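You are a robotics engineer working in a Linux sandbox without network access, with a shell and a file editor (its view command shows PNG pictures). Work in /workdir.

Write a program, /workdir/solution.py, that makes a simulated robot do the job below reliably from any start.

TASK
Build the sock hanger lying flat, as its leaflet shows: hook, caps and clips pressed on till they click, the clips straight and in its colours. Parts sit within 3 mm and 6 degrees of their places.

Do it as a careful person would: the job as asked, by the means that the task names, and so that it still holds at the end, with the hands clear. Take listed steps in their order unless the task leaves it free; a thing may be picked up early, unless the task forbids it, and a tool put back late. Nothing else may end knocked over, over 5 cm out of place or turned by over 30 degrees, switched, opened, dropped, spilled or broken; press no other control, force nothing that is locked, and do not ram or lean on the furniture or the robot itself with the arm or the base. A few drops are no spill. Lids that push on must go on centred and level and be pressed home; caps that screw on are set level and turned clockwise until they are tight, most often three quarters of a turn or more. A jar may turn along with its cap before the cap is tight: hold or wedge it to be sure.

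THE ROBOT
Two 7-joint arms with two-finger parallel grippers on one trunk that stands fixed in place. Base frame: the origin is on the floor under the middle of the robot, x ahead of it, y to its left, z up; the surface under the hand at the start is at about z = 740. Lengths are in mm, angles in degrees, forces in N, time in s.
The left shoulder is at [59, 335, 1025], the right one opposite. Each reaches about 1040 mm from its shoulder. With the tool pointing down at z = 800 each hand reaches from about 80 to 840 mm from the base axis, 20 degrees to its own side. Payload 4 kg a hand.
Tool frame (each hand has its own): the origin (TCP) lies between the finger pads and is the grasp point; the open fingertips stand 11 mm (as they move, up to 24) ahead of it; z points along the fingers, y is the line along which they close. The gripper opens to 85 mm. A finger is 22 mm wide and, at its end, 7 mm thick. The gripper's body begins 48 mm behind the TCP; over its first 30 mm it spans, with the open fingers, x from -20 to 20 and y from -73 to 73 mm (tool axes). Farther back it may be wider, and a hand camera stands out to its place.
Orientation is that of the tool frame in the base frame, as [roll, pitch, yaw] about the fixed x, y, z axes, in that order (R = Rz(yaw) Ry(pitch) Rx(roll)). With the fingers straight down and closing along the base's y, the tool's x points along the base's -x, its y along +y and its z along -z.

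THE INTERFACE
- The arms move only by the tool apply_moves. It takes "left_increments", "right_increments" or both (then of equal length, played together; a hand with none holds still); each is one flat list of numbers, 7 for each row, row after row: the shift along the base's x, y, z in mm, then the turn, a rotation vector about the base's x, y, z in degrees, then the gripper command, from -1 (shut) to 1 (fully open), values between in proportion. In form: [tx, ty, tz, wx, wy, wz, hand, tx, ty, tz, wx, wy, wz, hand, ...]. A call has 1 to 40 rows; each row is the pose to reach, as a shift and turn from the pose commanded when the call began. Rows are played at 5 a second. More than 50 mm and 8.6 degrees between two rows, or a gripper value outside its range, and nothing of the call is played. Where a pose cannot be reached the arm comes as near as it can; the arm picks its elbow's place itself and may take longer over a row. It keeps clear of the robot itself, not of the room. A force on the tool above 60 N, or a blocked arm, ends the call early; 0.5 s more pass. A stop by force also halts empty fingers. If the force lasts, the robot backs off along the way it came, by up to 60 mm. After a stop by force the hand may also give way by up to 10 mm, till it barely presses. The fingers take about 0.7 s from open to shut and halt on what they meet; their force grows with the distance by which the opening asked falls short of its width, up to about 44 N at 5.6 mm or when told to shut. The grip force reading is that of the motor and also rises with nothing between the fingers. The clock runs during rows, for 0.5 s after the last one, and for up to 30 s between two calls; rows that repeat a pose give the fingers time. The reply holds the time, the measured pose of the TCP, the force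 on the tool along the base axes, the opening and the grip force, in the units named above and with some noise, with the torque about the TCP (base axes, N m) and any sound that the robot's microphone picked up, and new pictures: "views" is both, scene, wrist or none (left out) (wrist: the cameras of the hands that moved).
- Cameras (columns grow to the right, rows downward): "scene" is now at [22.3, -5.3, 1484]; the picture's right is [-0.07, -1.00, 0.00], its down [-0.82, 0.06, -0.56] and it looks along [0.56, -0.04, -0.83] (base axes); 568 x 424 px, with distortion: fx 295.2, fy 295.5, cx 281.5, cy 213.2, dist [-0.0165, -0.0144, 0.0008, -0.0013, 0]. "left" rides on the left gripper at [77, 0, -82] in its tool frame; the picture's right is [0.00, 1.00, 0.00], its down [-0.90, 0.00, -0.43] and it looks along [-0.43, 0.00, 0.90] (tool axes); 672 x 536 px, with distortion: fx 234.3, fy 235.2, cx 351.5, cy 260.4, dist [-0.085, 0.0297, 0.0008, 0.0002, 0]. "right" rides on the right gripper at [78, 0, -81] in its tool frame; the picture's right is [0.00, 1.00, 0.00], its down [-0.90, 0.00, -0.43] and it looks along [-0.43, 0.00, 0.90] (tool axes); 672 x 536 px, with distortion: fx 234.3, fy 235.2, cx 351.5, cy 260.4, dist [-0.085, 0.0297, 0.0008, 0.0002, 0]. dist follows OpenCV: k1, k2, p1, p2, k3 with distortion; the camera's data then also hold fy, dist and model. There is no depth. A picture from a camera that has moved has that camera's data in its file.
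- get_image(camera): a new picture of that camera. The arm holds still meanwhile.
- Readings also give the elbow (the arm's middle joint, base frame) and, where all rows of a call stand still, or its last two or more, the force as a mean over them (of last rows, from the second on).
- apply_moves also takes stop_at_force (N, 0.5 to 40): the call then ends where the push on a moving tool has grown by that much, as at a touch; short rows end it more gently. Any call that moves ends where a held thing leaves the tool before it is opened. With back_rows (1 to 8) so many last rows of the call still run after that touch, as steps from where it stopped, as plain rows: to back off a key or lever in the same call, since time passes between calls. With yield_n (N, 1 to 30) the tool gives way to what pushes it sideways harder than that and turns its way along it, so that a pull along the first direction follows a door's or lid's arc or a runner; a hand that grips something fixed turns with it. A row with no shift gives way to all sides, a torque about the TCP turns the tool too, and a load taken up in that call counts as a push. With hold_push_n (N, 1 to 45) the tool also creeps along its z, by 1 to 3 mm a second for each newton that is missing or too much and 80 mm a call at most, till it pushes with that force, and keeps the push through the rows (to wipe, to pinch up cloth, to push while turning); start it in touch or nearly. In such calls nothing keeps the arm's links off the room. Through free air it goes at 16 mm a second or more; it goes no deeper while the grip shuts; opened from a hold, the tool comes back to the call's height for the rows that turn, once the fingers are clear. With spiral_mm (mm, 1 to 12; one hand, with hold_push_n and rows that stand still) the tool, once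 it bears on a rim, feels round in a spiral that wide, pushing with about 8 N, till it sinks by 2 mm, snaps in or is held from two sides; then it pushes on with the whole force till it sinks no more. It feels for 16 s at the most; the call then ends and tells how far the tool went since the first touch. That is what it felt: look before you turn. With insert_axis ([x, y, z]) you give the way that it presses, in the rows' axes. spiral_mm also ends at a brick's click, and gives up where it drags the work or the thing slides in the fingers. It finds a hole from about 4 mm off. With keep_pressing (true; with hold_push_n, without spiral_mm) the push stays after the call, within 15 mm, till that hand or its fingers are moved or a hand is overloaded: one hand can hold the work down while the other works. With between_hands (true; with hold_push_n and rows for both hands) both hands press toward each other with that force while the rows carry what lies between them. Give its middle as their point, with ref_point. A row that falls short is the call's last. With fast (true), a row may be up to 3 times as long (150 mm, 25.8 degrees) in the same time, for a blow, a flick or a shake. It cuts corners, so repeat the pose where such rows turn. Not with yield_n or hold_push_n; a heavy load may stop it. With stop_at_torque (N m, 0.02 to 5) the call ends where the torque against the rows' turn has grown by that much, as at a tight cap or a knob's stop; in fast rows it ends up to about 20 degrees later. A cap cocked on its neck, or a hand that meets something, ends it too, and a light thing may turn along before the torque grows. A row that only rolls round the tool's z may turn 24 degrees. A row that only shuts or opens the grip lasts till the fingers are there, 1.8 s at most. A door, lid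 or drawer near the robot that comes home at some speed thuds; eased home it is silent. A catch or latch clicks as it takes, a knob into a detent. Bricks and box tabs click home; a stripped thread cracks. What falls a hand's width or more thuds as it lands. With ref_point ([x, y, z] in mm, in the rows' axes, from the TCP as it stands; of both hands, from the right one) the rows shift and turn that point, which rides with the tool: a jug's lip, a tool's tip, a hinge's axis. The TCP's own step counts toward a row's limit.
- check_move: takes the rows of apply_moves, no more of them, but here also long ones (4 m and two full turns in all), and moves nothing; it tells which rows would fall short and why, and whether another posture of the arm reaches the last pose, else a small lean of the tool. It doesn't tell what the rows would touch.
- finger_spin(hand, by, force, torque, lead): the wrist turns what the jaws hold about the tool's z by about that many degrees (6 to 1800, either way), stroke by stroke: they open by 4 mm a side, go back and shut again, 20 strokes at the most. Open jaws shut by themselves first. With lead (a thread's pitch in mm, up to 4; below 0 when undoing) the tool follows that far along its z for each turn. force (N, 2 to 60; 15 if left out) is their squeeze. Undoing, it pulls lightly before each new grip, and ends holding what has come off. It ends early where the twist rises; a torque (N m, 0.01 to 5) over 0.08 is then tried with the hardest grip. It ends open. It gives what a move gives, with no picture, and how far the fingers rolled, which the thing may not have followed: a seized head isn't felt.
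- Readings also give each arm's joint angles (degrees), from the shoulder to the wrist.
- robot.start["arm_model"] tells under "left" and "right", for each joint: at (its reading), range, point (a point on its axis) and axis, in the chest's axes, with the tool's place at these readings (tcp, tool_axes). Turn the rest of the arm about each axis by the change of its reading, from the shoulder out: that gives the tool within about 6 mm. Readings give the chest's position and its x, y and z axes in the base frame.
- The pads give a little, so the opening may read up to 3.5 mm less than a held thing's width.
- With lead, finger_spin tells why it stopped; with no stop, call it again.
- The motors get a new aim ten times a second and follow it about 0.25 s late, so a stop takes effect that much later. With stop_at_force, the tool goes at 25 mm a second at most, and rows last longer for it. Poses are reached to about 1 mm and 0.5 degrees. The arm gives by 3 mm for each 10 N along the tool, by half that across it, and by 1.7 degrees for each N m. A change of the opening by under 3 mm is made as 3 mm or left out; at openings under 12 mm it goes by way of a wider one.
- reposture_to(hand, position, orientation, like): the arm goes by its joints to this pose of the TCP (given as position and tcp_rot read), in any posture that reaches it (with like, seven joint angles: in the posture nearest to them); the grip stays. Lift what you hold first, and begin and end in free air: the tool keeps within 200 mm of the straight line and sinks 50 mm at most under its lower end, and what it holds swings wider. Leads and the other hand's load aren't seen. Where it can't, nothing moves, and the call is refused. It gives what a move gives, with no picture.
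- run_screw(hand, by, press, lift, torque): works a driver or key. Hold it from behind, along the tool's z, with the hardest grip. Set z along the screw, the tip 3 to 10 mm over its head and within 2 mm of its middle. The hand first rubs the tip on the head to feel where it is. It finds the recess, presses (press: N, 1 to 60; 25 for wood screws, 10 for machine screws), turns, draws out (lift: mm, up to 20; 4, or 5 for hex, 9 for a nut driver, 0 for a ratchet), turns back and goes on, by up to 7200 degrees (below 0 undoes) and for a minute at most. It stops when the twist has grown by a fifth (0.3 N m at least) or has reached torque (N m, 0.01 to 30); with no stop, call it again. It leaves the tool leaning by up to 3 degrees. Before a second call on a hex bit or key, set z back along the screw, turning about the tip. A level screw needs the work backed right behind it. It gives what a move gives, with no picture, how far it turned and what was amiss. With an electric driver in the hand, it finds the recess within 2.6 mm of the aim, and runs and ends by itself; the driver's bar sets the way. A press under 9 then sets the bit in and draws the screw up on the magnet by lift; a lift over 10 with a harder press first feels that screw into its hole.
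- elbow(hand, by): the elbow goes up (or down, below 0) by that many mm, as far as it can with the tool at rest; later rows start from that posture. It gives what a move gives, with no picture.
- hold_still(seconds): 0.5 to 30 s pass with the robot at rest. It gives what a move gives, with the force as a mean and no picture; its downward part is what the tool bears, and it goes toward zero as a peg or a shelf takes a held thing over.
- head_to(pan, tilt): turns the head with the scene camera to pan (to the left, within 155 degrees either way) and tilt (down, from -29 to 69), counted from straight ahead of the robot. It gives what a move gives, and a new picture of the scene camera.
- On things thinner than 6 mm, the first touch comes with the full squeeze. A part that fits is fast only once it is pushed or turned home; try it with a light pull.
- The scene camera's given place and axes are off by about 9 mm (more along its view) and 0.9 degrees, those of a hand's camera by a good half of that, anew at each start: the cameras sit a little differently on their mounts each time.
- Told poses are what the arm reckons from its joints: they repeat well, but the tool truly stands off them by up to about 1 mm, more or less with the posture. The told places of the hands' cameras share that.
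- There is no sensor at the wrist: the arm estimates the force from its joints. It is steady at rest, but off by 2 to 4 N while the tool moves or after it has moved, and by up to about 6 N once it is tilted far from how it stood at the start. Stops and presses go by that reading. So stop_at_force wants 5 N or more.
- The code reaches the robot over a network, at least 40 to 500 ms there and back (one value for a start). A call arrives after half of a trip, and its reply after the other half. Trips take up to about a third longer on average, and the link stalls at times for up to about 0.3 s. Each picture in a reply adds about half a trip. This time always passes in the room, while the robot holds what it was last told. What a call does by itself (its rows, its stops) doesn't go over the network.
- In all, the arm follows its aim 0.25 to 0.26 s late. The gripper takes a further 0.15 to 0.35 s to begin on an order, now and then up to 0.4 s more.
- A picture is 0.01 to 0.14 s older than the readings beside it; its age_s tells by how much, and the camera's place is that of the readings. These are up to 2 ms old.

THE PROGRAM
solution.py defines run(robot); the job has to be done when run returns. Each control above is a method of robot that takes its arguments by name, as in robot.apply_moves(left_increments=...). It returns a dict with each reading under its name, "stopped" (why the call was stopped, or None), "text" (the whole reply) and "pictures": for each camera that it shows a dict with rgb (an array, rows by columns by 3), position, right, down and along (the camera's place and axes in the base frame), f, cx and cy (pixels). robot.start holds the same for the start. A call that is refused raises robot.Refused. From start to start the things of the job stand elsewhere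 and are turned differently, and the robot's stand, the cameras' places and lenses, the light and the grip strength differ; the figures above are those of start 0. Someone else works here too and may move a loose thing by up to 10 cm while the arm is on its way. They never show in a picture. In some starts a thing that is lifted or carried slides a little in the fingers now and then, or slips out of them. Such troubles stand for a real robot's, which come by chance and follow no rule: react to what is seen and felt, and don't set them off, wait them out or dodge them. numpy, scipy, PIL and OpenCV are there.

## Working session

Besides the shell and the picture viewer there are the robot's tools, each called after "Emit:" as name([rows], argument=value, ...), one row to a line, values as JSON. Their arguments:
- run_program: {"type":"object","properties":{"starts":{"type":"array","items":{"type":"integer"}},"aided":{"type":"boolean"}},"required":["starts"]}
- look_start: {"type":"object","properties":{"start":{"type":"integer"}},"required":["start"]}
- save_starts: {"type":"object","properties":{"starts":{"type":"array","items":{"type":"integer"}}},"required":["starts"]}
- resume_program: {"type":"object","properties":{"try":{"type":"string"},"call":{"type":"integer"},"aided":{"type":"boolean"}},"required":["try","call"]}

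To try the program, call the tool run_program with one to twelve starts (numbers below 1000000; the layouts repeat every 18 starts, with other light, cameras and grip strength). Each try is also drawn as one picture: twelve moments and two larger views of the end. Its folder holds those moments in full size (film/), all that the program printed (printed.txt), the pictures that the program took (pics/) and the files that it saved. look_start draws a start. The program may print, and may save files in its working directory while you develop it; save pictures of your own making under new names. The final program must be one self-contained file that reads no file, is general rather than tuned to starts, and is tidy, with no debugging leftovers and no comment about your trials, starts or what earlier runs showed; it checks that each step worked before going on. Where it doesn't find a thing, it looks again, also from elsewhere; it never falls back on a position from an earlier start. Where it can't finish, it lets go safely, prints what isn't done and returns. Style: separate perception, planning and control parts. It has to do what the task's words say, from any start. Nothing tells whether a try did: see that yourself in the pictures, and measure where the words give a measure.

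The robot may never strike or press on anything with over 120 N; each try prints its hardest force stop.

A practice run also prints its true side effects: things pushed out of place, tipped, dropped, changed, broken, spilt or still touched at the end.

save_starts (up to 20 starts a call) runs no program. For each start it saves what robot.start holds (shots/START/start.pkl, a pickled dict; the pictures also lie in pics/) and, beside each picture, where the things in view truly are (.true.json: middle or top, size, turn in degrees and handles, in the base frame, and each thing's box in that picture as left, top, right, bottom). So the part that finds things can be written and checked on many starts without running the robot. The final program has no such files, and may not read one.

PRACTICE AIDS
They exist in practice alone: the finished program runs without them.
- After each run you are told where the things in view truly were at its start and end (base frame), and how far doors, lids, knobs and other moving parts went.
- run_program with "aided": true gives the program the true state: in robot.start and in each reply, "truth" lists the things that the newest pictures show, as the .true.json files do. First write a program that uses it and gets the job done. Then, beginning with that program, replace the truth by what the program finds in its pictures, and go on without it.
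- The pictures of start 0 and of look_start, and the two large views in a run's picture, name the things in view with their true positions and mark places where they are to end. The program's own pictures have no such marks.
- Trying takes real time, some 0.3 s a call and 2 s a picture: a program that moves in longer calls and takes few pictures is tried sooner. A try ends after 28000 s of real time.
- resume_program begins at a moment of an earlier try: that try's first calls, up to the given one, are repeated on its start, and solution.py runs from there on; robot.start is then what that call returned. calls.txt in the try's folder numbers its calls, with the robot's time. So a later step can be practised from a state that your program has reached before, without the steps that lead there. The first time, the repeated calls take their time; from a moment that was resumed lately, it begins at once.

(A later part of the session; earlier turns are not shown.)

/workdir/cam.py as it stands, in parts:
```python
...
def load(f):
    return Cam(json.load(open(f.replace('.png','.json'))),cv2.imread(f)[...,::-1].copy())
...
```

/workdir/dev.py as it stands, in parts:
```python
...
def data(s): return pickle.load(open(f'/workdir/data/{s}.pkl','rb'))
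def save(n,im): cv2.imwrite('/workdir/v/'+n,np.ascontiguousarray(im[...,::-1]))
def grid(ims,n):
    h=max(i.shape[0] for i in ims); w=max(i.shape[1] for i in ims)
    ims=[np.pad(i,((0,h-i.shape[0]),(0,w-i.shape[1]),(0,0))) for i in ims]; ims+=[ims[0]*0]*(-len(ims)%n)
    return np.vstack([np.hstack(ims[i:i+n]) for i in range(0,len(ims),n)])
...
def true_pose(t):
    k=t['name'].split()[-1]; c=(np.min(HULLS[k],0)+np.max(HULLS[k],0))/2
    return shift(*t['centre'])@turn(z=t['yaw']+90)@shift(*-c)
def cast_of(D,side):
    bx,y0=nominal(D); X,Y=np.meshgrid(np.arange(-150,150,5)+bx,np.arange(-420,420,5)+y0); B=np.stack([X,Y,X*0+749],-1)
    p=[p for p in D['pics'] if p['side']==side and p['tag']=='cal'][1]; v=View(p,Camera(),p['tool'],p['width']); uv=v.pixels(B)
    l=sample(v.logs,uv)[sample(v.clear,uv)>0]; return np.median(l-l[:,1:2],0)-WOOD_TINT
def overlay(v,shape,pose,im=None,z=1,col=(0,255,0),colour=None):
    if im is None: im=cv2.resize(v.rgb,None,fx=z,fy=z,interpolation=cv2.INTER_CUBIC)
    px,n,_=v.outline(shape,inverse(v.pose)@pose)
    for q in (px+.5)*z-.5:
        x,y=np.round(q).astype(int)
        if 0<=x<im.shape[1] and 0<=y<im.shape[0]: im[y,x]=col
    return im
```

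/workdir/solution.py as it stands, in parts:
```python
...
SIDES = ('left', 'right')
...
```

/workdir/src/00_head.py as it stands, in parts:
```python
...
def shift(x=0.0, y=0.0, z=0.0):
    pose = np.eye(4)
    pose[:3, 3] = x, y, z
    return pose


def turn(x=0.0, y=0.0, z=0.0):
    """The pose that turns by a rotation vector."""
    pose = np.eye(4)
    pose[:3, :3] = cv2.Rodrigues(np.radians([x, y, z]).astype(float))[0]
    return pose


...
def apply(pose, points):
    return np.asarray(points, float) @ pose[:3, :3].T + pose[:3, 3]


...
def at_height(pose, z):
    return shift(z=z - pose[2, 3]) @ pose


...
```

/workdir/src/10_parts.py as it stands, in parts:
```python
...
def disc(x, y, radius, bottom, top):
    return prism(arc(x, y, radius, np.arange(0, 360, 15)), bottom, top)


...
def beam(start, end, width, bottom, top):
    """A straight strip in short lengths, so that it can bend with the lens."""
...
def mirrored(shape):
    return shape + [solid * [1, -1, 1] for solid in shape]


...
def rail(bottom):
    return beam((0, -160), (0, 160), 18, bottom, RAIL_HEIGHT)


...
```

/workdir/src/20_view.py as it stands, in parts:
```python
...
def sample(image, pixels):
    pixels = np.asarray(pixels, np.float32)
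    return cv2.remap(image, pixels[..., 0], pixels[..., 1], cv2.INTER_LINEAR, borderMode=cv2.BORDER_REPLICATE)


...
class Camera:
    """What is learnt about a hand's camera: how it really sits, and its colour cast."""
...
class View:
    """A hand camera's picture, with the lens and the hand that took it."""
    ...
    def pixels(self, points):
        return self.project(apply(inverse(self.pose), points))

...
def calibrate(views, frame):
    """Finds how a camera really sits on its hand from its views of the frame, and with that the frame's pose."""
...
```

```bash
cd /workdir && cat src/20_view.py && cat dev.py && cat t_cal.py
```

```text
# ======================================================================================
# Perception: pictures, colours and outlines
# ======================================================================================

WOOD_TINT = np.array([0.20, 0.0, -0.35])  # log of the board's red and blue over its green
CONTRASTS = {  # the mix of red, green and blue in which a colour stands out from its surroundings
    'red': (1.0, -1.2, 0.0), 'yellow': (0.0, 0.75, -1.0), 'blue': (-0.8, 0.0, 1.0), 'teal': (-1.0, 1.0, 0.0),
    'white': (0.0, 0.0, 0.7), 'black': (-0.4, -0.5, 0.0)}


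def ramp(value, middle, width):
    return np.clip((value - middle) / width + 0.5, 0, 1)


def sample(image, pixels):
    pixels = np.asarray(pixels, np.float32)
    return cv2.remap(image, pixels[..., 0], pixels[..., 1], cv2.INTER_LINEAR, borderMode=cv2.BORDER_REPLICATE)


def grown(mask, by):
    kernel = cv2.getStructuringElement(cv2.MORPH_ELLIPSE, (2 * abs(by) + 1,) * 2)
    return (cv2.dilate if by > 0 else cv2.erode)(mask.astype(np.uint8), kernel) > 0


@dataclass
class Camera:
    """What is learnt about a hand's camera: how it really sits, and its colour cast."""
    mount: np.ndarray = field(default_factory=lambda: np.eye(4))
    cast: np.ndarray = field(default_factory=lambda: np.zeros(3))
    calibrated: bool = False


class View:
    """A hand camera's picture, with the lens and the hand that took it."""

    def __init__(self, picture, camera, tool, width):
        self.rgb, self.camera, self.tool, self.width = np.asarray(picture['rgb']), camera, tool, width
        axes = np.array([picture['right'], picture['down'], picture['along']], float).T
        self.told = shift(*picture['position'])
        self.told[:3, :3] = Rotation.from_matrix(axes).as_matrix()
        self.lens = np.array([[picture['f'], 0, picture['cx']],
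                              [0, picture.get('fy', picture['f']), picture['cy']], [0, 0, 1]], float)
        self.distortion = np.array(picture.get('dist', np.zeros(5)), float)
        self.known = {}

    @property
    def pose(self):
        return self.told @ self.camera.mount

    def project(self, local):
        """The pixels of points given in the camera's own axes."""
        x, y = np.moveaxis(local[..., :2] / np.maximum(local[..., 2:], 1.0), -1, 0)
        k1, k2, p1, p2, k3 = self.distortion
        square = np.minimum(x * x + y * y, 4.0)
        radial = 1 + square * (k1 + square * (k2 + square * k3))
        bent = np.stack([x * radial + 2 * p1 * x * y + p2 * (square + 2 * x * x),
                         y * radial + 2 * p2 * x * y + p1 * (square + 2 * y * y)], -1)
        return np.clip(bent * np.diag(self.lens)[:2] + self.lens[:2, 2], -3000, 3000)

    def pixels(self, points):
        return self.project(apply(inverse(self.pose), points))

    def rays(self, pixels):
        plane = cv2.undistortPointsIter(np.array(pixels, float).reshape(-1, 1, 2), self.lens, self.distortion,
                                        None, None, (3, 12, 1e-6)).reshape(-1, 2)
        return np.c_[plane, np.ones(len(plane))]

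    def on_level(self, pixels, z):
        """The points at height z that are seen at these pixels."""
        rays = self.rays(pixels) @ self.pose[:3, :3].T
        return self.pose[:3, 3] + rays * (z - self.pose[2, 3]) / np.minimum(rays[:, 2:], -0.05)

    def draw(self, shape, local, zoom=1):
        """A shape's mask at a pose in the camera's axes, and its top left pixel; zoomed masks are cropped."""
        corners = self.project(apply(local, np.vstack(shape)))
        size = np.array(self.rgb.shape[1::-1])
        low = np.clip(np.floor(corners.min(0)) - 2, -4, size) if zoom > 1 else np.zeros(2)
        high = np.clip(np.ceil(corners.max(0)) + 3, low + 1, size + 4) if zoom > 1 else size
        mask = np.zeros((zoom * (high - low)).astype(int)[::-1], np.uint8)
        corners = np.round((corners - low) * zoom * 16).astype(np.int32)
        for solid in np.split(corners, np.cumsum([len(solid) for solid in shape])[:-1]):
            cv2.fillConvexPoly(mask, cv2.convexHull(solid), 1, cv2.LINE_8, 4)
        return mask, low

    def mask(self, shape, pose):
        return self.draw(shape, inverse(self.pose) @ pose)[0] > 0

    def outline(self, shape, local):
        """Points on a shape's outline: their pixels, outward normals and places on the shape."""
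        zoom, span = 4, 6
        mask, corner = self.draw(shape, local, zoom)
        loops = [loop[:, 0] / zoom + corner for loop in cv2.findContours(mask, cv2.RETR_LIST, cv2.CHAIN_APPROX_NONE)[0]
                 if len(loop) > 5 * span]
        if not loops:
            return np.zeros((0, 2)), np.zeros((0, 2)), np.zeros((0, 3))
        pixels = np.vstack([(sum(np.roll(loop, i, 0) for i in range(-2, 3)) / 5)[::span] for loop in loops])
        along = np.vstack([(np.roll(loop, -span, 0) - np.roll(loop, span, 0))[::span] for loop in loops])
        normals = along[:, ::-1] * [-1, 1] / (np.linalg.norm(along, axis=1)[:, None] + 1e-9)
        corners = apply(local, np.vstack(shape))
        depths = corners[cKDTree(self.project(corners)).query(pixels)[1], 2:]
        return pixels, normals, apply(inverse(local), self.rays(pixels) * depths)

    def remembered(self, name, compute):
        key = name, self.camera.calibrated, self.camera.cast.tobytes()
            self.known[key] = compute()

    @property
    def clear(self):
        """The pixels that the hand doesn't hide."""
        def compute():
            clear = ~grown(self.mask(hand_shape(self.width), self.tool), 1 if self.camera.calibrated else 24)
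            clear[[0, 1, -2, -1]] = clear[:, [0, 1, -2, -1]] = False
            return clear.astype(np.uint8)
        return self.remembered('clear', compute)

    @property
    def logs(self):
        """The log of red, green and blue, without the camera's cast."""
        return self.remembered('logs', lambda: np.log(cv2.GaussianBlur(self.rgb.astype(np.float32), (0, 0), 0.7) + 8)
                               - self.camera.cast.astype(np.float32))

    def matte(self, colour):
        """How surely each pixel has a colour, from 0 to 1."""
        def compute():
            light = self.logs[..., 1]
            red, blue = self.logs[..., 0] - light, self.logs[..., 2] - light
            if colour in ('white', 'black'):
                small = cv2.resize(light * 40, None, fx=0.25, fy=0.25, interpolation=cv2.INTER_AREA).astype(np.uint8)
                light = light - cv2.resize(cv2.medianBlur(small, 21), light.shape[::-1]) / np.float32(40)
            return {
                'red': lambda: ramp(red + 0.35 * blue, 0.33, 0.2),
                'yellow': lambda: np.minimum(ramp(-blue - 1.5 * red, 0.25, 0.2), ramp(red, 0.0, 0.06)),
                'blue': lambda: ramp(blue - 0.4 * red, 0.12, 0.14),
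                'teal': lambda: np.minimum(ramp(-red, 0.13, 0.16), ramp(-blue - 0.3 * red, 0.0, 0.06)),
                'wood': lambda: np.minimum(ramp(-blue, 0.235, 0.08), ramp(0.32, red, 0.04)),
                'neutral': lambda: np.minimum(ramp(0.21, np.abs(blue), 0.08), ramp(0.2, np.abs(red), 0.08)),
                'white': lambda: np.minimum(self.matte('neutral'), ramp(light, 0.1, 0.1)),
                'black': lambda: np.minimum(ramp(0.26, np.maximum(abs(red), abs(blue)), 0.1), ramp(-light, 0.45, 0.2)),
            }[colour]().astype(np.float32)
        return self.remembered(colour, compute)

    def contrast(self, colour):
        def compute():
            light = cv2.GaussianBlur(self.rgb[..., 1].astype(np.float32), (0, 0), 15) + 20
            return np.exp(self.logs) @ np.float32(CONTRASTS[colour]) / light
        return self.remembered(colour + ' contrast', compute)

    def edges(self, colour, pixels, normals, reach):
        """How far out along each normal the edge of a thing of this colour lies, and how plain it is."""
        steps = np.arange(-2 * reach - 4, 2 * reach + 5) / 2
        lines = pixels[:, None] + normals[:, None] * steps[:, None]
        if colour == 'grey':
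            profile = sample(self.logs, lines)
            drop = np.linalg.norm(profile[:, :-4] - profile[:, 4:], axis=2) * 2
        else:
            profile = sample(self.matte(colour) if reach > 2 and colour not in ('white', 'black')
                             else self.contrast(colour), lines)
            drop = (profile[:, :-4] - profile[:, 4:] + profile[:, 1:-3] - profile[:, 3:-1]) * 1.5
        steps, rows = steps[2:-2], np.arange(len(pixels))
        best = np.argmax((drop * np.exp(-0.5 * (steps / reach) ** 2))[:, 1:-1], axis=1) + 1
        for _ in range(2):
            best = np.clip(best + np.argmax([drop[rows, best + i] for i in (-1, 0, 1)], 0) - 1, 1, len(steps) - 2)
        before, peak, after = (drop[rows, best + i] for i in (-1, 0, 1))
        offsets = steps[best] + np.clip((before - after) / np.minimum(before - 2 * peak + after, -1e-6), -1, 1) / 4
        return offsets, ramp(peak, 0.16, 0.2)

    def shows(self, pixels, normals, hidden=None):
        """Which outline points have a free view to both sides."""
        clear = self.clear if hidden is None else self.clear * ~hidden
        return sample(clear, pixels[:, None] + normals[:, None] * np.array([-1.5, 2.5])[:, None]).min(1) > 0


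def align(views, shape, colour, local_pose, spread, reaches, hidden=None):
    """Finds the parameters at which a shape's outline lies on the edges in the pictures.

    local_pose(parameters, view) is the shape's pose in that camera's axes, spread tells how far from zero each
    parameter may be, and reaches how many pixels each pass searches. Also returns the share of the outline found.
    """
    spread = np.asarray(spread, float)
    parameters, found = np.zeros(len(spread)), 0.0
    for reach in reaches:
        slopes, offsets, weights = [], [], []
        for view in views:
            local = local_pose(parameters, view)
            pixels, normals, points = view.outline(shape, local)
            shown = view.shows(pixels, normals, hidden) if len(pixels) else np.zeros(0, bool)
            if shown.sum() < 8:
                continue
            pixels, normals, points = pixels[shown], normals[shown], points[shown]
            offset, weight = view.edges(colour, pixels, normals, reach)
            base = view.project(apply(local, points))
            slopes.append(np.transpose([
                ((view.project(apply(local_pose(parameters + step, view), points)) - base) * normals).sum(1) / 0.05
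                for step in np.eye(len(spread)) * 0.05]))
            offsets.append(offset)
            weights.append(weight)
        if not slopes:
            return parameters, 0.0
        slopes, offsets, weights = np.vstack(slopes), np.hstack(offsets), np.hstack(weights)
        step = np.zeros(len(spread))
        for scale in np.array([1.0, 0.5, 0.3, 0.25, 0.25]) * reach:
            trust = weights / (1 + ((offsets - slopes @ step) / scale) ** 2)
            step = np.linalg.solve(slopes.T @ (slopes * trust[:, None]) + np.diag(spread ** -2.0),
                                   slopes.T @ (trust * offsets) - parameters / spread ** 2)
        parameters = parameters + step
        found = float(np.mean(weights * np.exp(-0.5 * (offsets - slopes @ step) ** 2)))
    return parameters, found


def fit(view, shape, colour, pose, pivot, spread, reaches, hidden=None):
    """Shifts and turns a pose onto the picture. The six spreads are along and about the pivot's axes."""
    free = np.flatnonzero(spread)

    def posed(parameters):
        motion = np.zeros(6)
        motion[free] = parameters
        return pivot @ shift(*motion[:3]) @ turn(*motion[3:]) @ inverse(pivot) @ pose

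    parameters, found = align([view], shape, colour, lambda parameters, view: inverse(view.pose) @ posed(parameters),
                              np.array(spread)[free], reaches, hidden)
    return posed(parameters), found


def calibrate(views, frame):
    """Finds how a camera really sits on its hand from its views of the frame, and with that the frame's pose."""
    camera, first = views[0].camera, views[0].camera.mount

    def posed(parameters):
        return (first @ shift(*parameters[:3]) @ turn(*parameters[3:6]),
                frame @ shift(*parameters[6:9]) @ turn(z=parameters[9]))

    def local_pose(parameters, view):
        mount, pose = posed(parameters)
        return inverse(view.told @ mount) @ pose

    parameters, found = align(views, FRAME_FACE, 'white', local_pose, [8, 8, 8, 1, 1, 1, 20, 20, 8, 5],
                              [20, 14, 10, 6, 4, 2, 2])
    camera.mount, frame = posed(parameters)
    return frame, found
import pickle,glob,time,sys
for _f in sorted(glob.glob('/workdir/src/*.py')): exec(compile(open(_f).read(),_f,'exec'))
np.set_printoptions(suppress=True,precision=2,linewidth=200)
def data(s): return pickle.load(open(f'/workdir/data/{s}.pkl','rb'))
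def save(n,im): cv2.imwrite('/workdir/v/'+n,np.ascontiguousarray(im[...,::-1]))
def grid(ims,n):
    h=max(i.shape[0] for i in ims); w=max(i.shape[1] for i in ims)
    ims=[np.pad(i,((0,h-i.shape[0]),(0,w-i.shape[1]),(0,0))) for i in ims]; ims+=[ims[0]*0]*(-len(ims)%n)
    return np.vstack([np.hstack(ims[i:i+n]) for i in range(0,len(ims),n)])
def label(im,t,y=14): return cv2.putText(np.ascontiguousarray(im),str(t),(2,y),0,.45,(0,255,0),1)
def nominal(D):
    F=np.array([t for t in D['things'] if 'frame' in t['name']][0]['centre'])
    fx,y0=515+50*round((F[0]-515)/50),-15+50*round((F[1]+15)/50)
    if abs(F[0]-548)<2: fx=615
    return fx-65,y0
def true_pose(t):
    k=t['name'].split()[-1]; c=(np.min(HULLS[k],0)+np.max(HULLS[k],0))/2
    return shift(*t['centre'])@turn(z=t['yaw']+90)@shift(*-c)
def cast_of(D,side):
    bx,y0=nominal(D); X,Y=np.meshgrid(np.arange(-150,150,5)+bx,np.arange(-420,420,5)+y0); B=np.stack([X,Y,X*0+749],-1)
    p=[p for p in D['pics'] if p['side']==side and p['tag']=='cal'][1]; v=View(p,Camera(),p['tool'],p['width']); uv=v.pixels(B)
    l=sample(v.logs,uv)[sample(v.clear,uv)>0]; return np.median(l-l[:,1:2],0)-WOOD_TINT
def overlay(v,shape,pose,im=None,z=1,col=(0,255,0),colour=None):
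    if im is None: im=cv2.resize(v.rgb,None,fx=z,fy=z,interpolation=cv2.INTER_CUBIC)
    px,n,_=v.outline(shape,inverse(v.pose)@pose)
    for q in (px+.5)*z-.5:
        x,y=np.round(q).astype(int)
        if 0<=x<im.shape[1] and 0<=y<im.shape[0]: im[y,x]=col
    return im
from dev import *
out={}
for s in range(18):
    D=data(s); t=[t for t in D['things'] if 'frame' in t['name']][0]; F=at_height(true_pose(t),749)
    for side in SIDES:
        cam=Camera(cast=cast_of(D,side)); vs=[View(p,cam,p['tool'],p['width']) for p in D['pics'] if p['side']==side and p['tag']=='cal']
        t0=time.time(); G,found=calibrate(vs,F); cam.calibrated=True; dt=time.time()-t0
        e=[]
        for v in vs:
            H,f=fit(v,FRAME_FACE,'white',G,G,[3,3,3,0,0,2],[2,2]); e.append((inverse(G)@H)[:3,3])
        print(s,side[0],len(vs),cam.mount[:3,3],rotation_vector(cam.mount),'frame',(inverse(F)@G)[:3,3],round(heading(inverse(F)@G),2),'found %.2f'%found,'views',np.abs(e).max(0),'%.1fs'%dt)
        out[s,side]=cam.mount,cam.cast,G
pickle.dump(out,open('data/cal.pkl','wb'))
```

```bash
cd /workdir && cat src/40_kinematics.py src/60_arm.py && cat dev_data.py
```

```text
# ======================================================================================
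# Planning: the arm's reach and the room
# ======================================================================================

CAMERA_IN_TOOL = np.array([77.0, 0.0, -82.0])
HAND_BALLS = np.array([  # x, y, z in the tool frame and radius
    [0, 0, 5, 22], [0, 30, -20, 22], [0, -30, -20, 22], [0, 52, -60, 23], [0, -52, -60, 23],
    [0, 0, -90, 42], [77, 0, -92, 34], [0, 0, -150, 48], [0, 0, -230, 48], [0, 0, -310, 55]], float)
ELBOW_RADIUS = 80.0
JOINT_MARGIN = np.array([12.0, 8.0, 12.0, 5.0, 12.0, 6.0, 12.0])
LEAST_ELBOW_BEND, LEAST_WRIST_BEND = 22.0, 17.0
ROW_SHIFT, ROW_TURN = 45.0, 8.0


class Kinematics:
    """One arm's joints, and how they move when the tool is led along a path."""

    def __init__(self, start, side):
        model, chest = start['arm_model'][side], np.array(start['chest position'])
        self.zero = np.array(model['at'], float)
        self.points = np.array(model['point']) + chest
        self.axes = np.array(model['axis']) / np.linalg.norm(model['axis'], axis=1)[:, None]
        self.cross = np.array([np.cross(np.eye(3), axis) for axis in self.axes])
        self.tool = shift(*(np.array(model['tcp']) + chest))
        self.tool[:3, :3] = Rotation.from_matrix(np.array(model['tool_axes']).T).as_matrix()
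        limits = np.array(model['range'])
        self.low, self.high = limits[:, 0] + JOINT_MARGIN, limits[:, 1] - JOINT_MARGIN
        self.low[3], self.low[5] = LEAST_ELBOW_BEND, LEAST_WRIST_BEND
        self.shoulder = self.points[1]

    def forward(self, joints):
        """The tool's pose, a point on each joint's axis, and the Jacobian (m and rad)."""
        angles = np.radians(joints - self.zero)[:, None, None]
        turns = np.eye(3) + np.sin(angles) * self.cross + (1 - np.cos(angles)) * self.cross @ self.cross
        pose, points, axes = np.eye(4), np.empty((7, 3)), np.empty((7, 3))
        for i, (point, rotation) in enumerate(zip(self.points, turns)):
            points[i], axes[i] = pose[:3, :3] @ point + pose[:3, 3], pose[:3, :3] @ self.axes[i]
            pose[:3, :3] = pose[:3, :3] @ rotation
            pose[:3, 3] = points[i] - pose[:3, :3] @ point
        pose = pose @ self.tool
        return pose, points, np.vstack([np.cross(axes, pose[:3, 3] - points).T / 1000, axes.T])

    def follow(self, joints, goal):
        """The joints after the least motion that brings the tool to a near pose, or None."""
        for _ in range(8):
            pose, _, jacobian = self.forward(joints)
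            twist = goal[:3, :3] @ pose[:3, :3].T
            error = np.r_[(goal[:3, 3] - pose[:3, 3]) / 1000, (twist - twist.T)[[2, 0, 1], [1, 2, 0]] / 2]
            if np.abs(error).max() < 1e-3:
                return joints
            step = np.linalg.solve(jacobian @ jacobian.T + 1e-5 * np.eye(6), error)
            joints = joints + np.degrees(jacobian.T @ step)
        return None

    def swivel(self, joints):
        """How far the elbow has swung to the left of its highest place."""
        points = self.forward(joints)[1]
        reach = points[5] - points[1]
        left = np.cross(UP, reach)
        top = np.cross(reach, left)
        elbow = points[3] - points[1]
        return np.degrees(np.arctan2(elbow @ left / np.linalg.norm(left), elbow @ top / np.linalg.norm(top)))

    def with_swivel(self, joints, swivel):
        """The joints that hold the tool still while the elbow swings to this angle, or None."""
        pose = self.forward(joints)[0]
        for _ in range(30):
            now = self.swivel(joints)
            if abs(swivel - now) < 1:
                return joints
            idle = np.linalg.svd(self.forward(joints)[2])[2][-1]
            step = (swivel - now) / (self.swivel(joints + idle) - now)
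            joints = self.follow(joints + idle * np.clip(step, -10, 10), pose)
            if joints is None:
                break
        return None

    def path(self, joints, start, goal, row_shift=ROW_SHIFT):
        """Evenly spaced poses to the goal, turning the way round that the wrist allows."""
        yaws = [heading(pose @ DOWN) for pose in (start, goal)]
        tilts = [rotation_vector(turn(z=-yaw) @ pose @ DOWN) for yaw, pose in zip(yaws, (start, goal))]
        reaches = [apply(pose, [0, 0, -310]) - self.shoulder for pose in (start, goal)]
        swing = wrap(np.degrees(np.arctan2(reaches[1][1], reaches[1][0]) - np.arctan2(reaches[0][1], reaches[0][0])))
        sense = -np.sign(self.axes[6] @ self.tool[:3, 2])
        spin = wrap(yaws[1] - yaws[0])
        if abs(spin) > 30:
            spin = min((spin - 360, spin, spin + 360), key=lambda s: abs(joints[6] + sense * (s - swing)))
        travel = goal[:3, 3] - start[:3, 3]
        count = int(np.ceil(max(1, np.linalg.norm(travel) / row_shift,
                                (abs(spin) + np.linalg.norm(tilts[1] - tilts[0])) / ROW_TURN)))
        return [shift(*(start[:3, 3] + s * travel)) @ turn(z=yaws[0] + s * spin)
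                @ turn(*(tilts[0] + s * (tilts[1] - tilts[0]))) @ DOWN for s in np.arange(1, count + 1) / count]

    def rehearse(self, joints, goals, room):
        """The joints after passing through the goals, or None if a limit or the room is in the way."""
        pose = self.forward(joints)[0]
        low, high = np.minimum(self.low, joints), np.maximum(self.high, joints)
        least = min(0.0, self.clearance(joints, room) - 1)
        for goal in goals:
            for pose in self.path(joints, pose, goal):
                joints = self.follow(joints, pose)
                if joints is None or np.any(joints < low) or np.any(joints > high):
                    return None
                if self.clearance(joints, room) < least:
                    return None
        return joints

    def clearance(self, joints, room):
        pose, points, _ = self.forward(joints)
        centres = np.vstack([apply(pose, HAND_BALLS[:, :3]), (points[3] + points[5]) / 2, points[3]])
        return room.clearance(centres, np.r_[HAND_BALLS[:, 3], ELBOW_RADIUS, ELBOW_RADIUS])


@dataclass
class Room:
    """What the arms have to keep clear of: the walls at the table's sides, the leaflet and the table."""
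    right_wall: float = -500.0
    left_wall: float = 500.0
    leaflet: np.ndarray = None  # the middle of its lower edge; x points to its back, y along the edge
    floor: float = 775.0

    def clearance(self, centres, radii):
        gaps = np.minimum(self.left_wall - centres[:, 1], centres[:, 1] - self.right_wall)
        gaps[3:] = np.minimum(gaps[3:], centres[3:, 2] - self.floor)
        if self.leaflet is not None:
            x, y, z = apply(inverse(self.leaflet), centres).T
            lean = np.radians(LEAFLET_LEAN)
            outside = np.array([z * np.sin(lean) - x * np.cos(lean), np.abs(y) - LEAFLET_SIZE[0] / 2,
                                z - LEAFLET_SIZE[1] * np.cos(lean)])
            gaps = np.minimum(gaps, np.linalg.norm(np.maximum(outside, 0), axis=0))
        return float((gaps - radii).min() - 8)


LEAFLET_SIZE = (420.0, 297.0)
LEAFLET_LEAN = 30.0


# ======================================================================================
# Control: one arm
# ======================================================================================

FULL_OPENING = 85.0


class Arm:
    """Moves one arm, and keeps track of what it was told and what it reads."""

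    def __init__(self, robot, side):
        self.robot, self.side = robot, side
        self.kinematics = Kinematics(robot.start, side)
        self.mount = np.eye(4)
        self.read(robot.start)
        self.aim = self.pose
        self.opening = min(self.width, FULL_OPENING)

    def read(self, reply):
        self.pose = shift(*reply[self.side + '_position'])
        self.pose[:3, :3] = Rotation.from_euler('xyz', reply[self.side + '_tcp_rot'], degrees=True).as_matrix()
        self.joints = np.array(reply[self.side + '_joint angles'], float)
        self.force = np.array(reply.get(self.side + '_mean force') or reply[self.side + '_contact_force'], float)
        self.width = reply[self.side + '_width']
        self.text = reply['text']

    def play(self, poses, opening=None, **options):
        """Plays poses as rows. Returns why the arm stopped early, or None."""
        if opening is not None:
            self.opening = opening
        grip = float(np.clip(2 * self.opening / FULL_OPENING - 1, -1, 1))
        while poses:
            rows = []
            for pose in poses[:40]:
                twist = rotation_vector(pose @ inverse(self.aim))
                if rows and np.linalg.norm(twist) > 165:
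                    break
                rows.append([*(pose[:3, 3] - self.aim[:3, 3]), *twist, grip])
            reply = self.robot.apply_moves(**{self.side + '_increments': np.ravel(rows).tolist()}, **options)
            self.read(reply)
            self.aim, poses = poses[len(rows) - 1], poses[len(rows):]
            stopped = reply['stopped'] or ('out of reach' if 'out of reach' in self.text else None)
            if stopped:
                self.aim = self.pose
                return stopped
        return None

    def rows(self, goals, row_shift=ROW_SHIFT):
        poses, joints = [self.aim], self.joints
        for goal in goals:
            leg = self.kinematics.path(joints, poses[-1], goal, row_shift)
            poses += leg
            for pose in leg if len(goals) > 1 else ():
                followed = self.kinematics.follow(joints, pose)
                joints = joints if followed is None else followed
        return poses[1:]

    def move(self, *goals, opening=None, row_shift=ROW_SHIFT):
        """Goes through the goals in free air."""
        stopped = self.play(self.rows(goals, row_shift), opening)
        if stopped:
            raise Trouble(f'the {self.side} arm was stopped: {stopped}')
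        if np.linalg.norm(self.pose[:3, 3] - self.aim[:3, 3]) > 2.5:
            self.aim = self.pose

    def swing_elbow(self, joints):
        angles = Rotation.from_matrix(self.pose[:3, :3]).as_euler('xyz', degrees=True)
        self.read(self.robot.reposture_to(hand=self.side, position=self.pose[:3, 3].tolist(),
                                          orientation=angles.tolist(), like=joints.tolist()))
        self.aim = self.pose

import pickle
LOG=open('log.txt','w')
def P(*a): print(*a,file=LOG,flush=True)
def view_pose(X,d,yaw,pitch,roll=0,lean=0,sh=None,ray=-10):
    R=tool_axes(yaw,pitch,roll)
    if lean:
        r=np.r_[(X-sh)[:2],0]; r/=np.linalg.norm(r); R=turn(*(np.cross(r,UP)*lean))@R
    dr=R[:3,:3]@np.array([np.sin(np.radians(ray)),0,np.cos(np.radians(ray))])
    return shift(*(X-d*dr-R[:3,:3]@CAMERA_IN_TOOL))@R
def run(robot):
    D=[]; T={}
    arms={s:Arm(robot,s) for s in SIDES}; room=Room()
    def pic(a,tag):
        o=robot.get_image(camera=a.side)
        p=dict(o['pictures'][a.side]); p.update(tag=tag,side=a.side,tool=a.pose,truth=o['truth'],width=a.width,joints=a.joints); D.append(p)
        for t in o['truth']:
            for k in [k for k in T if k[0]==t['name'] and np.hypot(k[1]-t['centre'][0],k[2]-t['centre'][1])<8]: del T[k]
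            T[(t['name'],*t['centre'][:2])]=t
    def go(a,goals,tag=''):
        K=a.kinematics
        for sw in (None,0,12,-12,24,-24):
            q=a.joints if sw is None else K.with_swivel(a.joints,sw)
            if sw is None and abs(K.swivel(q))>30: continue
            if q is None: continue
            e=K.rehearse(q,goals,room)
            if e is not None:
                if sw is not None:
                    a.swing_elbow(q); P('swivel',sw,K.swivel(a.joints).round(1),a.text.split('\n')[0])
                try: a.move(*goals)
                except Trouble as x: P('TROUBLE',x)
                P(a.side,tag[-28:] if tag[:1]=='(' else tag,a.pose[:3,3],a.joints,'pred err',abs(e-a.joints).max().round(1),'sw',K.swivel(a.joints).round(),K.swivel(e).round(),'elbow',K.forward(a.joints)[1][3].round(),a.text.split('\n')[0])
                return True
        return False
    def look(a,X,d,yaw,pitch,roll=0,tag='',ray=-10):
        for lean in (0,10,-10,20,-20,30):
            g=view_pose(np.array(X,float),d,yaw,pitch,roll,lean,a.kinematics.shoulder,ray)
            if go(a,[g],f'{tag} lean {lean}'): pic(a,tag); return True
        P('cannot look',a.side,tag); return False
    sg={'left':1,'right':-1}
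    try:
        for s,a in arms.items():
            p=dict(robot.start['pictures'][s]); p.update(tag='start',side=s,tool=a.pose,truth=robot.start['truth'],width=a.width); D.append(p)
        for s,a in arms.items():
            P(go(a,[shift(380,sg[s]*280,1000)@tool_axes(0,20)],'home')); pic(a,'home')
        F=np.array([t for t in T.values() if 'frame' in t['name']][0]['centre'])
        fx,y0=515+50*round((F[0]-515)/50),-15+50*round((F[1]+15)/50); bx=fx-65
        room.left_wall,room.right_wall=y0+620,y0-620
        park=lambda a:go(a,[shift(250,sg[a.side]*360,1000)@tool_axes(0,0)],'park')
        park(arms['right'])
        for s,a in arms.items():
            for dx,pt in ((-20,0),(80,15)):
                look(a,[bx+dx,y0+sg[s]*280,749],330,0,pt,tag='survey',ray=-pt)
            for d,yaw,pitch,roll in ((250,-70*sg[s],10,0),(300,0,10,0),(250,60*sg[s],10,0),(220,0,10,-25*sg[s]),(160,0,10,0)):
                look(a,F,d,yaw,pitch,roll,'cal')
            if s=='right':
                for dy in (-10,-170): look(a,[fx+235,y0+dy,790],190,0,20,tag='leaflet',ray=5)
                go(a,[shift(fx-50,y0+sg[s]*150,900)@tool_axes(0,10)])
            room.leaflet=shift(fx+215,y0,740)
            done=[]
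            while True:
                todo=[t for t in T.values() if (t['centre'][1]>y0)==(s=='left') and 'frame' not in t['name'] and not any(np.linalg.norm(np.array(t['centre'])-c)<8 for c in done)]
                if not todo: break
                t=min(todo,key=lambda t:np.hypot(*(np.array(t['centre'])-a.pose[:3,3])[:2])); done.append(np.array(t['centre']))
                yaw=0 if 'cap' in t['name'] else (t['yaw']+90+90)%180-90
                look(a,t['centre'],170,yaw,10,tag=('part',t),ray=-10) or look(a,t['centre'],200,0,10,tag=('part',t),ray=-10)
            room.leaflet=None
            go(a,[at_height(a.aim,900)]); park(a)
    finally:
        pickle.dump(dict(pics=D,things=list(T.values()),start={k:v for k,v in robot.start.items() if k!='pictures'}),open('data.pkl','wb'))
```

```bash
cd /workdir && cat > t_ov.py <<'E'
from dev import *
C=pickle.load(open('data/cal.pkl','rb'))
s,side=int(sys.argv[1]),sys.argv[2]
D=data(s); m,c,G=C[s,side]; cam=Camera(m,c,True)
vs=[View(p,cam,p['tool'],p['width']) for p in D['pics'] if p['side']==side and p['tag']=='cal']
v=vs[int(sys.argv[3])]
im=overlay(v,FRAME_FACE,G,z=4)
px=v.pixels(apply(G,HULLS['frame'])); lo=np.maximum(px.min(0)-10,0).astype(int)*4; hi=(px.max(0)+10).astype(int)*4
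save('ov.png',im[lo[1]:hi[1],lo[0]:hi[0]])
E
python t_ov.py 0 left 4; python t_cal.py | head -12
```

```text
0 l 5 [ 1.25 -0.74  2.45] [ 0.02  0.08 -0.74] frame [ 1.91 -0.71 -0.63] 0.52 found 0.74 views [0.08 0.48 2.1 ] 0.3s
0 r 5 [ 0.46  7.2  -5.2 ] [0.43 0.37 1.36] frame [ 0.73 -0.2  -1.69] -0.86 found 0.73 views [0.09 1.06 1.87] 0.3s
1 l 5 [-0.84  1.04  8.73] [ 0.24  0.32 -0.39] frame [ 0.86  0.9  -0.52] -0.11 found 0.71 views [0.09 0.49 2.27] 0.3s
1 r 5 [-6.3  -3.74 -1.36] [-0.26 -0.43  0.51] frame [ 0.64  0.21 -0.92] -0.94 found 0.71 views [0.17 0.61 1.56] 0.3s
2 l 5 [-1.95 -3.16 11.84] [-0.15  0.09 -0.4 ] frame [ 1.52 -0.23 -1.65] 0.38 found 0.72 views [0.08 0.36 2.68] 0.3s
2 r 5 [ 2.15 -3.14 -3.54] [ 0.15  0.31 -0.54] frame [ 1.81  0.25 -0.3 ] -0.07 found 0.74 views [0.15 0.64 2.22] 0.3s
3 l 5 [2.03 1.02 6.5 ] [-0.07  0.43 -0.69] frame [ 1.36  0.29 -2.25] 0.9 found 0.74 views [0.09 0.3  3.02] 0.3s
3 r 5 [-3.42  1.84 12.63] [-0.17 -0.42  0.33] frame [ 0.36  0.34 -0.55] -0.57 found 0.71 views [0.2  0.49 2.58] 0.3s
4 l 5 [-6.54  0.11  0.86] [ 0.24  0.76 -0.68] frame [ 0.18 -1.14 -0.17] 0.92 found 0.70 views [0.23 0.66 2.34] 0.3s
4 r 5 [-2.99  0.98 12.84] [-0.26 -0.32  0.57] frame [ 0.87 -0.52 -2.61] -0.54 found 0.70 views [0.1  0.52 2.55] 0.3s
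5 l 5 [ 0.27 -3.06 11.97] [ 0.36  0.17 -0.67] frame [ 1.82 -1.12 -2.11] 1.15 found 0.70 views [0.2  0.43 2.59] 0.3s
5 r 5 [-4.71 -3.46  9.72] [-0.42  0.44  0.34] frame [ 1.92 -1.76  0.5 ] -0.62 found 0.71 views [0.28 0.79 2.67] 0.3s
```

View /workdir/v/ov.png

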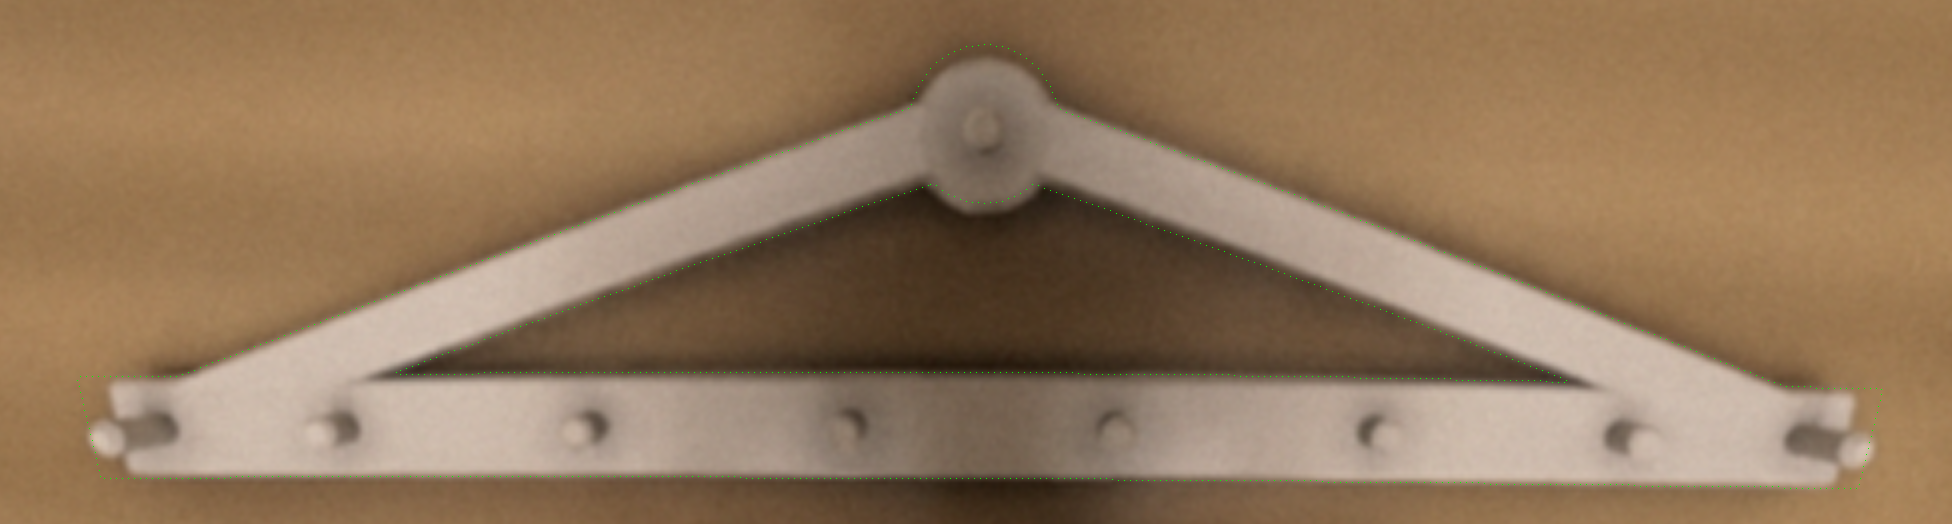

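```bash
cd /workdir && cat ortho.py | head -60; cat cam.py | head -60; python -c "
from dev import *
D=data(0)
for t in D['things']:
    if t['name'].split()[-1] in ('frame','bar','hook','link','cap'): print(t)
import pickle
print(pickle.load(open('cal0.pkl','rb')))
"; ls runs/005*/ runs/005*/pics | head -80
```

```text
from cam import *
def pk(f):
    d=pickle.load(open(f,'rb'))['pictures']; return Cam(list(d.values())[0])
def ortho(c,x,y,z,yaw,w,h,res=0.2,grid=10):
    # picture right = part x, picture up = part y
    a=np.radians(yaw); u=np.array([np.cos(a),np.sin(a),0]); v=np.array([np.sin(a),-np.cos(a),0])
    im=c.rect(np.array([x,y,z])-u*w/2-v*h/2,u,v,w,h,res).copy()
    for i in np.arange(-(w//2//grid)*grid,w/2,grid):
        for j in np.arange(-(h//2//grid)*grid,h/2,grid):
            p=(int((i+w/2)/res),int((j+h/2)/res)); cv2.drawMarker(im,p,(0,255,0) if i==0 or j==0 else (0,0,0),cv2.MARKER_CROSS,5,1)
    return im
import numpy as np, cv2, json, pickle
class Cam:
    def __init__(s,d,rgb=None):
        s.p=np.array(d['position'],float); R=np.array([d['right'],d['down'],d['along']],float)
        u,_,vt=np.linalg.svd(R); s.R=u@vt
        s.K=np.array([[d['f'],0,d['cx']],[0,d.get('fy',d['f']),d['cy']],[0,0,1]]); s.dist=np.array(d.get('dist',[0]*5),float)
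        s.rgb=d.get('rgb',rgb)
    def proj(s,P):
        P=np.asarray(P,float); q=(P-s.p)@s.R.T; z=np.maximum(q[...,2],1e-3); x=q[...,0]/z; y=q[...,1]/z
        k1,k2,p1,p2,k3=s.dist; r=x*x+y*y; k=1+r*(k1+r*(k2+r*k3))
        xd=x*k+2*p1*x*y+p2*(r+2*x*x); yd=y*k+p1*(r+2*y*y)+2*p2*x*y
        return np.stack([xd*s.K[0,0]+s.K[0,2],yd*s.K[1,1]+s.K[1,2]],-1)
    def ray(s,uv):
        n=cv2.undistortPointsIter(np.array(uv,float).reshape(-1,1,2),s.K,s.dist,None,None,(3,50,1e-9)).reshape(-1,2)
        d=np.c_[n,np.ones(len(n))]@s.R
        return d/np.linalg.norm(d,axis=1)[:,None]
    def onz(s,uv,z):
        d=s.ray(uv); return s.p+d*((z-s.p[2])/d[:,2])[:,None]
    def rect(s,o,u,v,w,h,res):
        a,b=np.meshgrid(np.arange(int(w/res))*res,np.arange(int(h/res))*res)
        m=s.proj(np.array(o)+a[...,None]*np.array(u)+b[...,None]*np.array(v)).astype(np.float32)
        return cv2.remap(s.rgb,m[...,0],m[...,1],cv2.INTER_CUBIC)
def load(f):
    return Cam(json.load(open(f.replace('.png','.json'))),cv2.imread(f)[...,::-1].copy())
def tri(obs):
    A=np.zeros((3,3));b=np.zeros(3)
    for c,uv in obs:
        d=c.ray(uv)[0];M=np.eye(3)-np.outer(d,d);A+=M;b+=M@c.p
    return np.linalg.solve(A,b)
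def save(n,im): cv2.imwrite(n,np.ascontiguousarray(im[...,::-1]))
{'name': 'white hanger frame', 'centre': [515.0, -15.0, 760.0], 'size': [320.0, 69.0, 23.0], 'yaw': -90.0, 'tilt': 0, 'foot_top_z': [749.0, 772.0]}
{'name': 'teal hanger bar', 'centre': [329.0, -15.0, 760.0], 'size': [320.0, 27.0, 23.0], 'yaw': -90.0, 'tilt': 0, 'foot_top_z': [749.0, 772.0]}
{'name': 'grey hanger link', 'centre': [610.0, 408.0, 755.0], 'size': [18.0, 114.0, 13.0], 'yaw': -35.0, 'tilt': 0, 'foot_top_z': [749.0, 762.0]}
{'name': 'grey hanger link', 'centre': [555.0, -405.0, 755.0], 'size': [18.0, 114.0, 13.0], 'yaw': -90.0, 'tilt': 0, 'foot_top_z': [749.0, 762.0]}
{'name': 'teal hanger hook', 'centre': [631.0, -113.0, 756.0], 'size': [52.0, 85.0, 14.0], 'yaw': -53.0, 'tilt': 14, 'foot_top_z': [738.0, 774.0]}
{'name': 'black press cap', 'centre': [505.0, 447.0, 746.0], 'size': [16.0, 16.0, 12.0], 'yaw': 147.0, 'tilt': 180, 'foot_top_z': [740.0, 752.0]}
{'name': 'black press cap', 'centre': [661.0, 118.0, 746.0], 'size': [16.0, 16.0, 12.0], 'yaw': -161.0, 'tilt': 180, 'foot_top_z': [740.0, 752.0]}
{'name': 'black press cap', 'centre': [606.0, -205.0, 755.0], 'size': [16.0, 16.0, 12.0], 'yaw': 31.0, 'tilt': 0, 'foot_top_z': [749.0, 761.0]}
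{'name': 'black press cap', 'centre': [738.0, -378.0, 746.0], 'size': [16.0, 16.0, 12.0], 'yaw': 84.0, 'tilt': 0, 'foot_top_z': [740.0, 752.0]}
(array([ 0.69,  2.27, -2.49, -0.15,  0.01,  0.27]), array([ 1.33,  7.1 , -9.35, -0.22, -0.35, -0.7 ]))
runs/005_start0/:
calls.txt
film
film.png
log.pkl
pics
printed.txt
solution.py

runs/005_start0/pics:
000_left.json
000_left.png
000_right.json
000_right.png
000_scene.json
000_scene.png
034_left.json
034_left.png
037_left.json
037_left.png
039_left.json
039_left.png
042_left.json
042_left.png
044_left.json
044_left.png
047_left.json
047_left.png
049_left.json
049_left.png
052_left.json
052_left.png
054_left.json
054_left.png
056_left.json
056_left.png
059_left.json
059_left.png
061_left.json
061_left.png
065_left.json
065_left.png
067_left.json
067_left.png
069_left.json
069_left.png
072_left.json
072_left.png
074_left.json
074_left.png
076_left.json
076_left.png
079_left.json
079_left.png
081_left.json
081_left.png
127_right.json
127_right.png
129_right.json
129_right.png
131_right.json
131_right.png
134_right.json
134_right.png
136_right.json
136_right.png
138_right.json
138_right.png
140_right.json
140_right.png
143_right.json
143_right.png
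145_right.json
145_right.png
147_right.json
147_right.png
149_right.json
149_right.png
151_right.json
151_right.png
```

```bash
cd /workdir && cat > t_shape.py <<'E'
from dev import *
import dev
Ds={s:data(s) for s in (0,3,5)}
def run(y0,w,ax):
    dev.FRAME_FACE=rail(10)+mirrored(beam((0,y0),(ax,0),w,10,10))+disc(APEX,0,12,10,10)
    r=[]
    for s,D in Ds.items():
        t=[t for t in D['things'] if 'frame' in t['name']][0]; F=at_height(true_pose(t),749)
        for side in SIDES:
            cam=Camera(cast=cast_of(D,side)); vs=[View(p,cam,p['tool'],p['width']) for p in D['pics'] if p['side']==side and p['tag']=='cal']
            G,found=calibrate(vs,F); r.append([found,G[2,3]-749])
    return np.mean(r,0)
for y0 in (150,152,155,158,160):
    for w in (11,12,13):
        print(y0,w,run(y0,w,48))
E
python t_shape.py
```

```text
150 11 [ 0.77 -1.3 ]
150 12 [ 0.72 -1.12]
150 13 [ 0.71 -1.06]
152 11 [ 0.77 -1.08]
152 12 [ 0.73 -0.72]
152 13 [ 0.73 -0.61]
155 11 [ 0.77 -0.58]
155 12 [0.74 0.06]
155 13 [ 0.74 -0.24]
158 11 [ 0.77 -0.26]
158 12 [ 0.75 -0.01]
158 13 [ 0.73 -0.64]
160 11 [ 0.77 -0.51]
160 12 [ 0.75 -0.54]
160 13 [ 0.72 -1.03]
```

```bash
cd /workdir && cat ba.py
```

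```text
from ortho import *
from scipy.spatial.transform import Rotation as Rot
from scipy.optimize import least_squares
import copy
def logcams(f,hand=None):
    L=pickle.load(open(f,'rb')); out=[]
    for n,k,o in L:
        if n=='get_image' and (hand is None or k['camera']==hand): out.append(Cam(o['pictures'][k['camera']]))
    return out
def adj(c,x):
    d=copy.copy(c); d.p=c.p+x[:3]@c.R; d.R=Rot.from_rotvec(np.radians(x[3:6])).as_matrix()@c.R
    if len(x)>6:
        d.K=c.K.copy(); d.K[0,0]*=1+x[6]/100; d.K[1,1]*=1+x[6]/100
    if len(x)>7: d.K[0,2]+=x[7]; d.K[1,2]+=x[8]; d.dist=c.dist+np.array([x[9]/100,0,0,0,0])
    return d
def ba(cs,o,w,h,z=760,n=6):
    x=np.zeros(n); res=0.5
    for it in range(3):
        cc=[adj(c,x) for c in cs]
        ims=[cv2.cvtColor(c.rect([*o,z],[0,-1,0],[-1,0,0],w,h,res),cv2.COLOR_RGB2GRAY) for c in cc]
        nrm=lambda g:np.clip(128+150*(cv2.GaussianBlur(np.log(g+5.),(0,0),1.2)-cv2.GaussianBlur(np.log(g+5.),(0,0),10)),0,255).astype(np.uint8)
        g=[nrm(i) for i in ims]
        p0=cv2.goodFeaturesToTrack(g[0],300,0.03,8,blockSize=9)
        W=lambda p:np.c_[o[0]-p[:,1]*res,o[1]-p[:,0]*res,np.full(len(p),z)]
        obs=[]
        for j,c in enumerate(cc):
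            p1,st,e=cv2.calcOpticalFlowPyrLK(g[0],g[j],p0,None,winSize=(21,21),maxLevel=2 if it==0 else 1)
            pb,st2,_=cv2.calcOpticalFlowPyrLK(g[j],g[0],p1,None,winSize=(21,21),maxLevel=2 if it==0 else 1)
            ok=(st[:,0]>0)&(np.linalg.norm(pb-p0,axis=2)[:,0]<.5)&(e[:,0]<12)
            obs.append((c.proj(W(p1[:,0])),ok))
        ok=np.array([k for _,k in obs]); keep=ok.sum(0)>=4; ok=ok[:,keep]; uv=np.array([a for a,_ in obs])[:,keep]
        def f(x,ret=False):
            cc=[adj(c,x) for c in cs]
            d=np.array([c.ray(a) for c,a in zip(cc,uv)]); P=np.array([c.p for c in cc])
            M=(np.eye(3)-d[...,None]*d[...,None,:])*ok[...,None,None]
            X=np.linalg.solve(M.sum(0),np.einsum('cnij,cj->ni',M,P)[...,None])[...,0]
            if ret: return X
            return ((np.array([c.proj(X) for c in cc])-uv)[ok]).ravel()
        r=least_squares(f,x,loss='cauchy',f_scale=0.4); x=r.x
        print(keep.sum(),ok.sum(),x.round(2),np.median(abs(r.fun)).round(2),np.percentile(f(x,True)[:,2],[10,50,90]).round(1))
    return x
if __name__=='__main__':
    L=logcams('runs/005_start0/log.pkl','left'); R=logcams('runs/005_start0/log.pkl','right')
    for n in (6,7,10):
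        xl=ba(L[:11],[660,220],480,360,n=n); xr=ba(R[:11],[660,220],480,360,n=n)
        if n==6: pickle.dump((xl,xr),open('cal0.pkl','wb'))
```

```bash
cd /workdir && cat > t_ov2.py <<'E'
from dev import *
xl,xr=pickle.load(open('cal0.pkl','rb'))
D=data(0); F=shift(489.5,-15,749)
ims=[]
for side,x in (('left',xl),('right',xr)):
    cam=Camera(shift(*x[:3])@turn(*-x[3:]),cast_of(D,side),True)
    vs=[View(p,cam,p['tool'],p['width']) for p in D['pics'] if p['side']==side and p['tag']=='cal']
    for v in vs:
        X,Y=np.meshgrid(np.arange(175,-175,-.25),np.arange(70,-20,-.25)); P=apply(F,np.stack([Y,X,X*0+10],-1))
        im=sample(v.rgb,v.pixels(P)).copy()
        for sol in FRAME_FACE[:0]: pass
        m=np.zeros(im.shape[:2],np.uint8)
        for sol in FRAME_FACE: cv2.fillConvexPoly(m,cv2.convexHull(np.round(np.c_[175-sol[:,1],70-sol[:,0]]*4*16).astype(np.int32)),1,8,4)
        e=(m-cv2.erode(m,np.ones((3,3))))>0; e[:,::2]=False
        im[e]=(0,255,0); ims.append(im)
save('ov.png',grid(ims[:5],1)); save('ov2.png',grid(ims[5:],1))
E
python t_ov2.py
```

```text
(no output)
```

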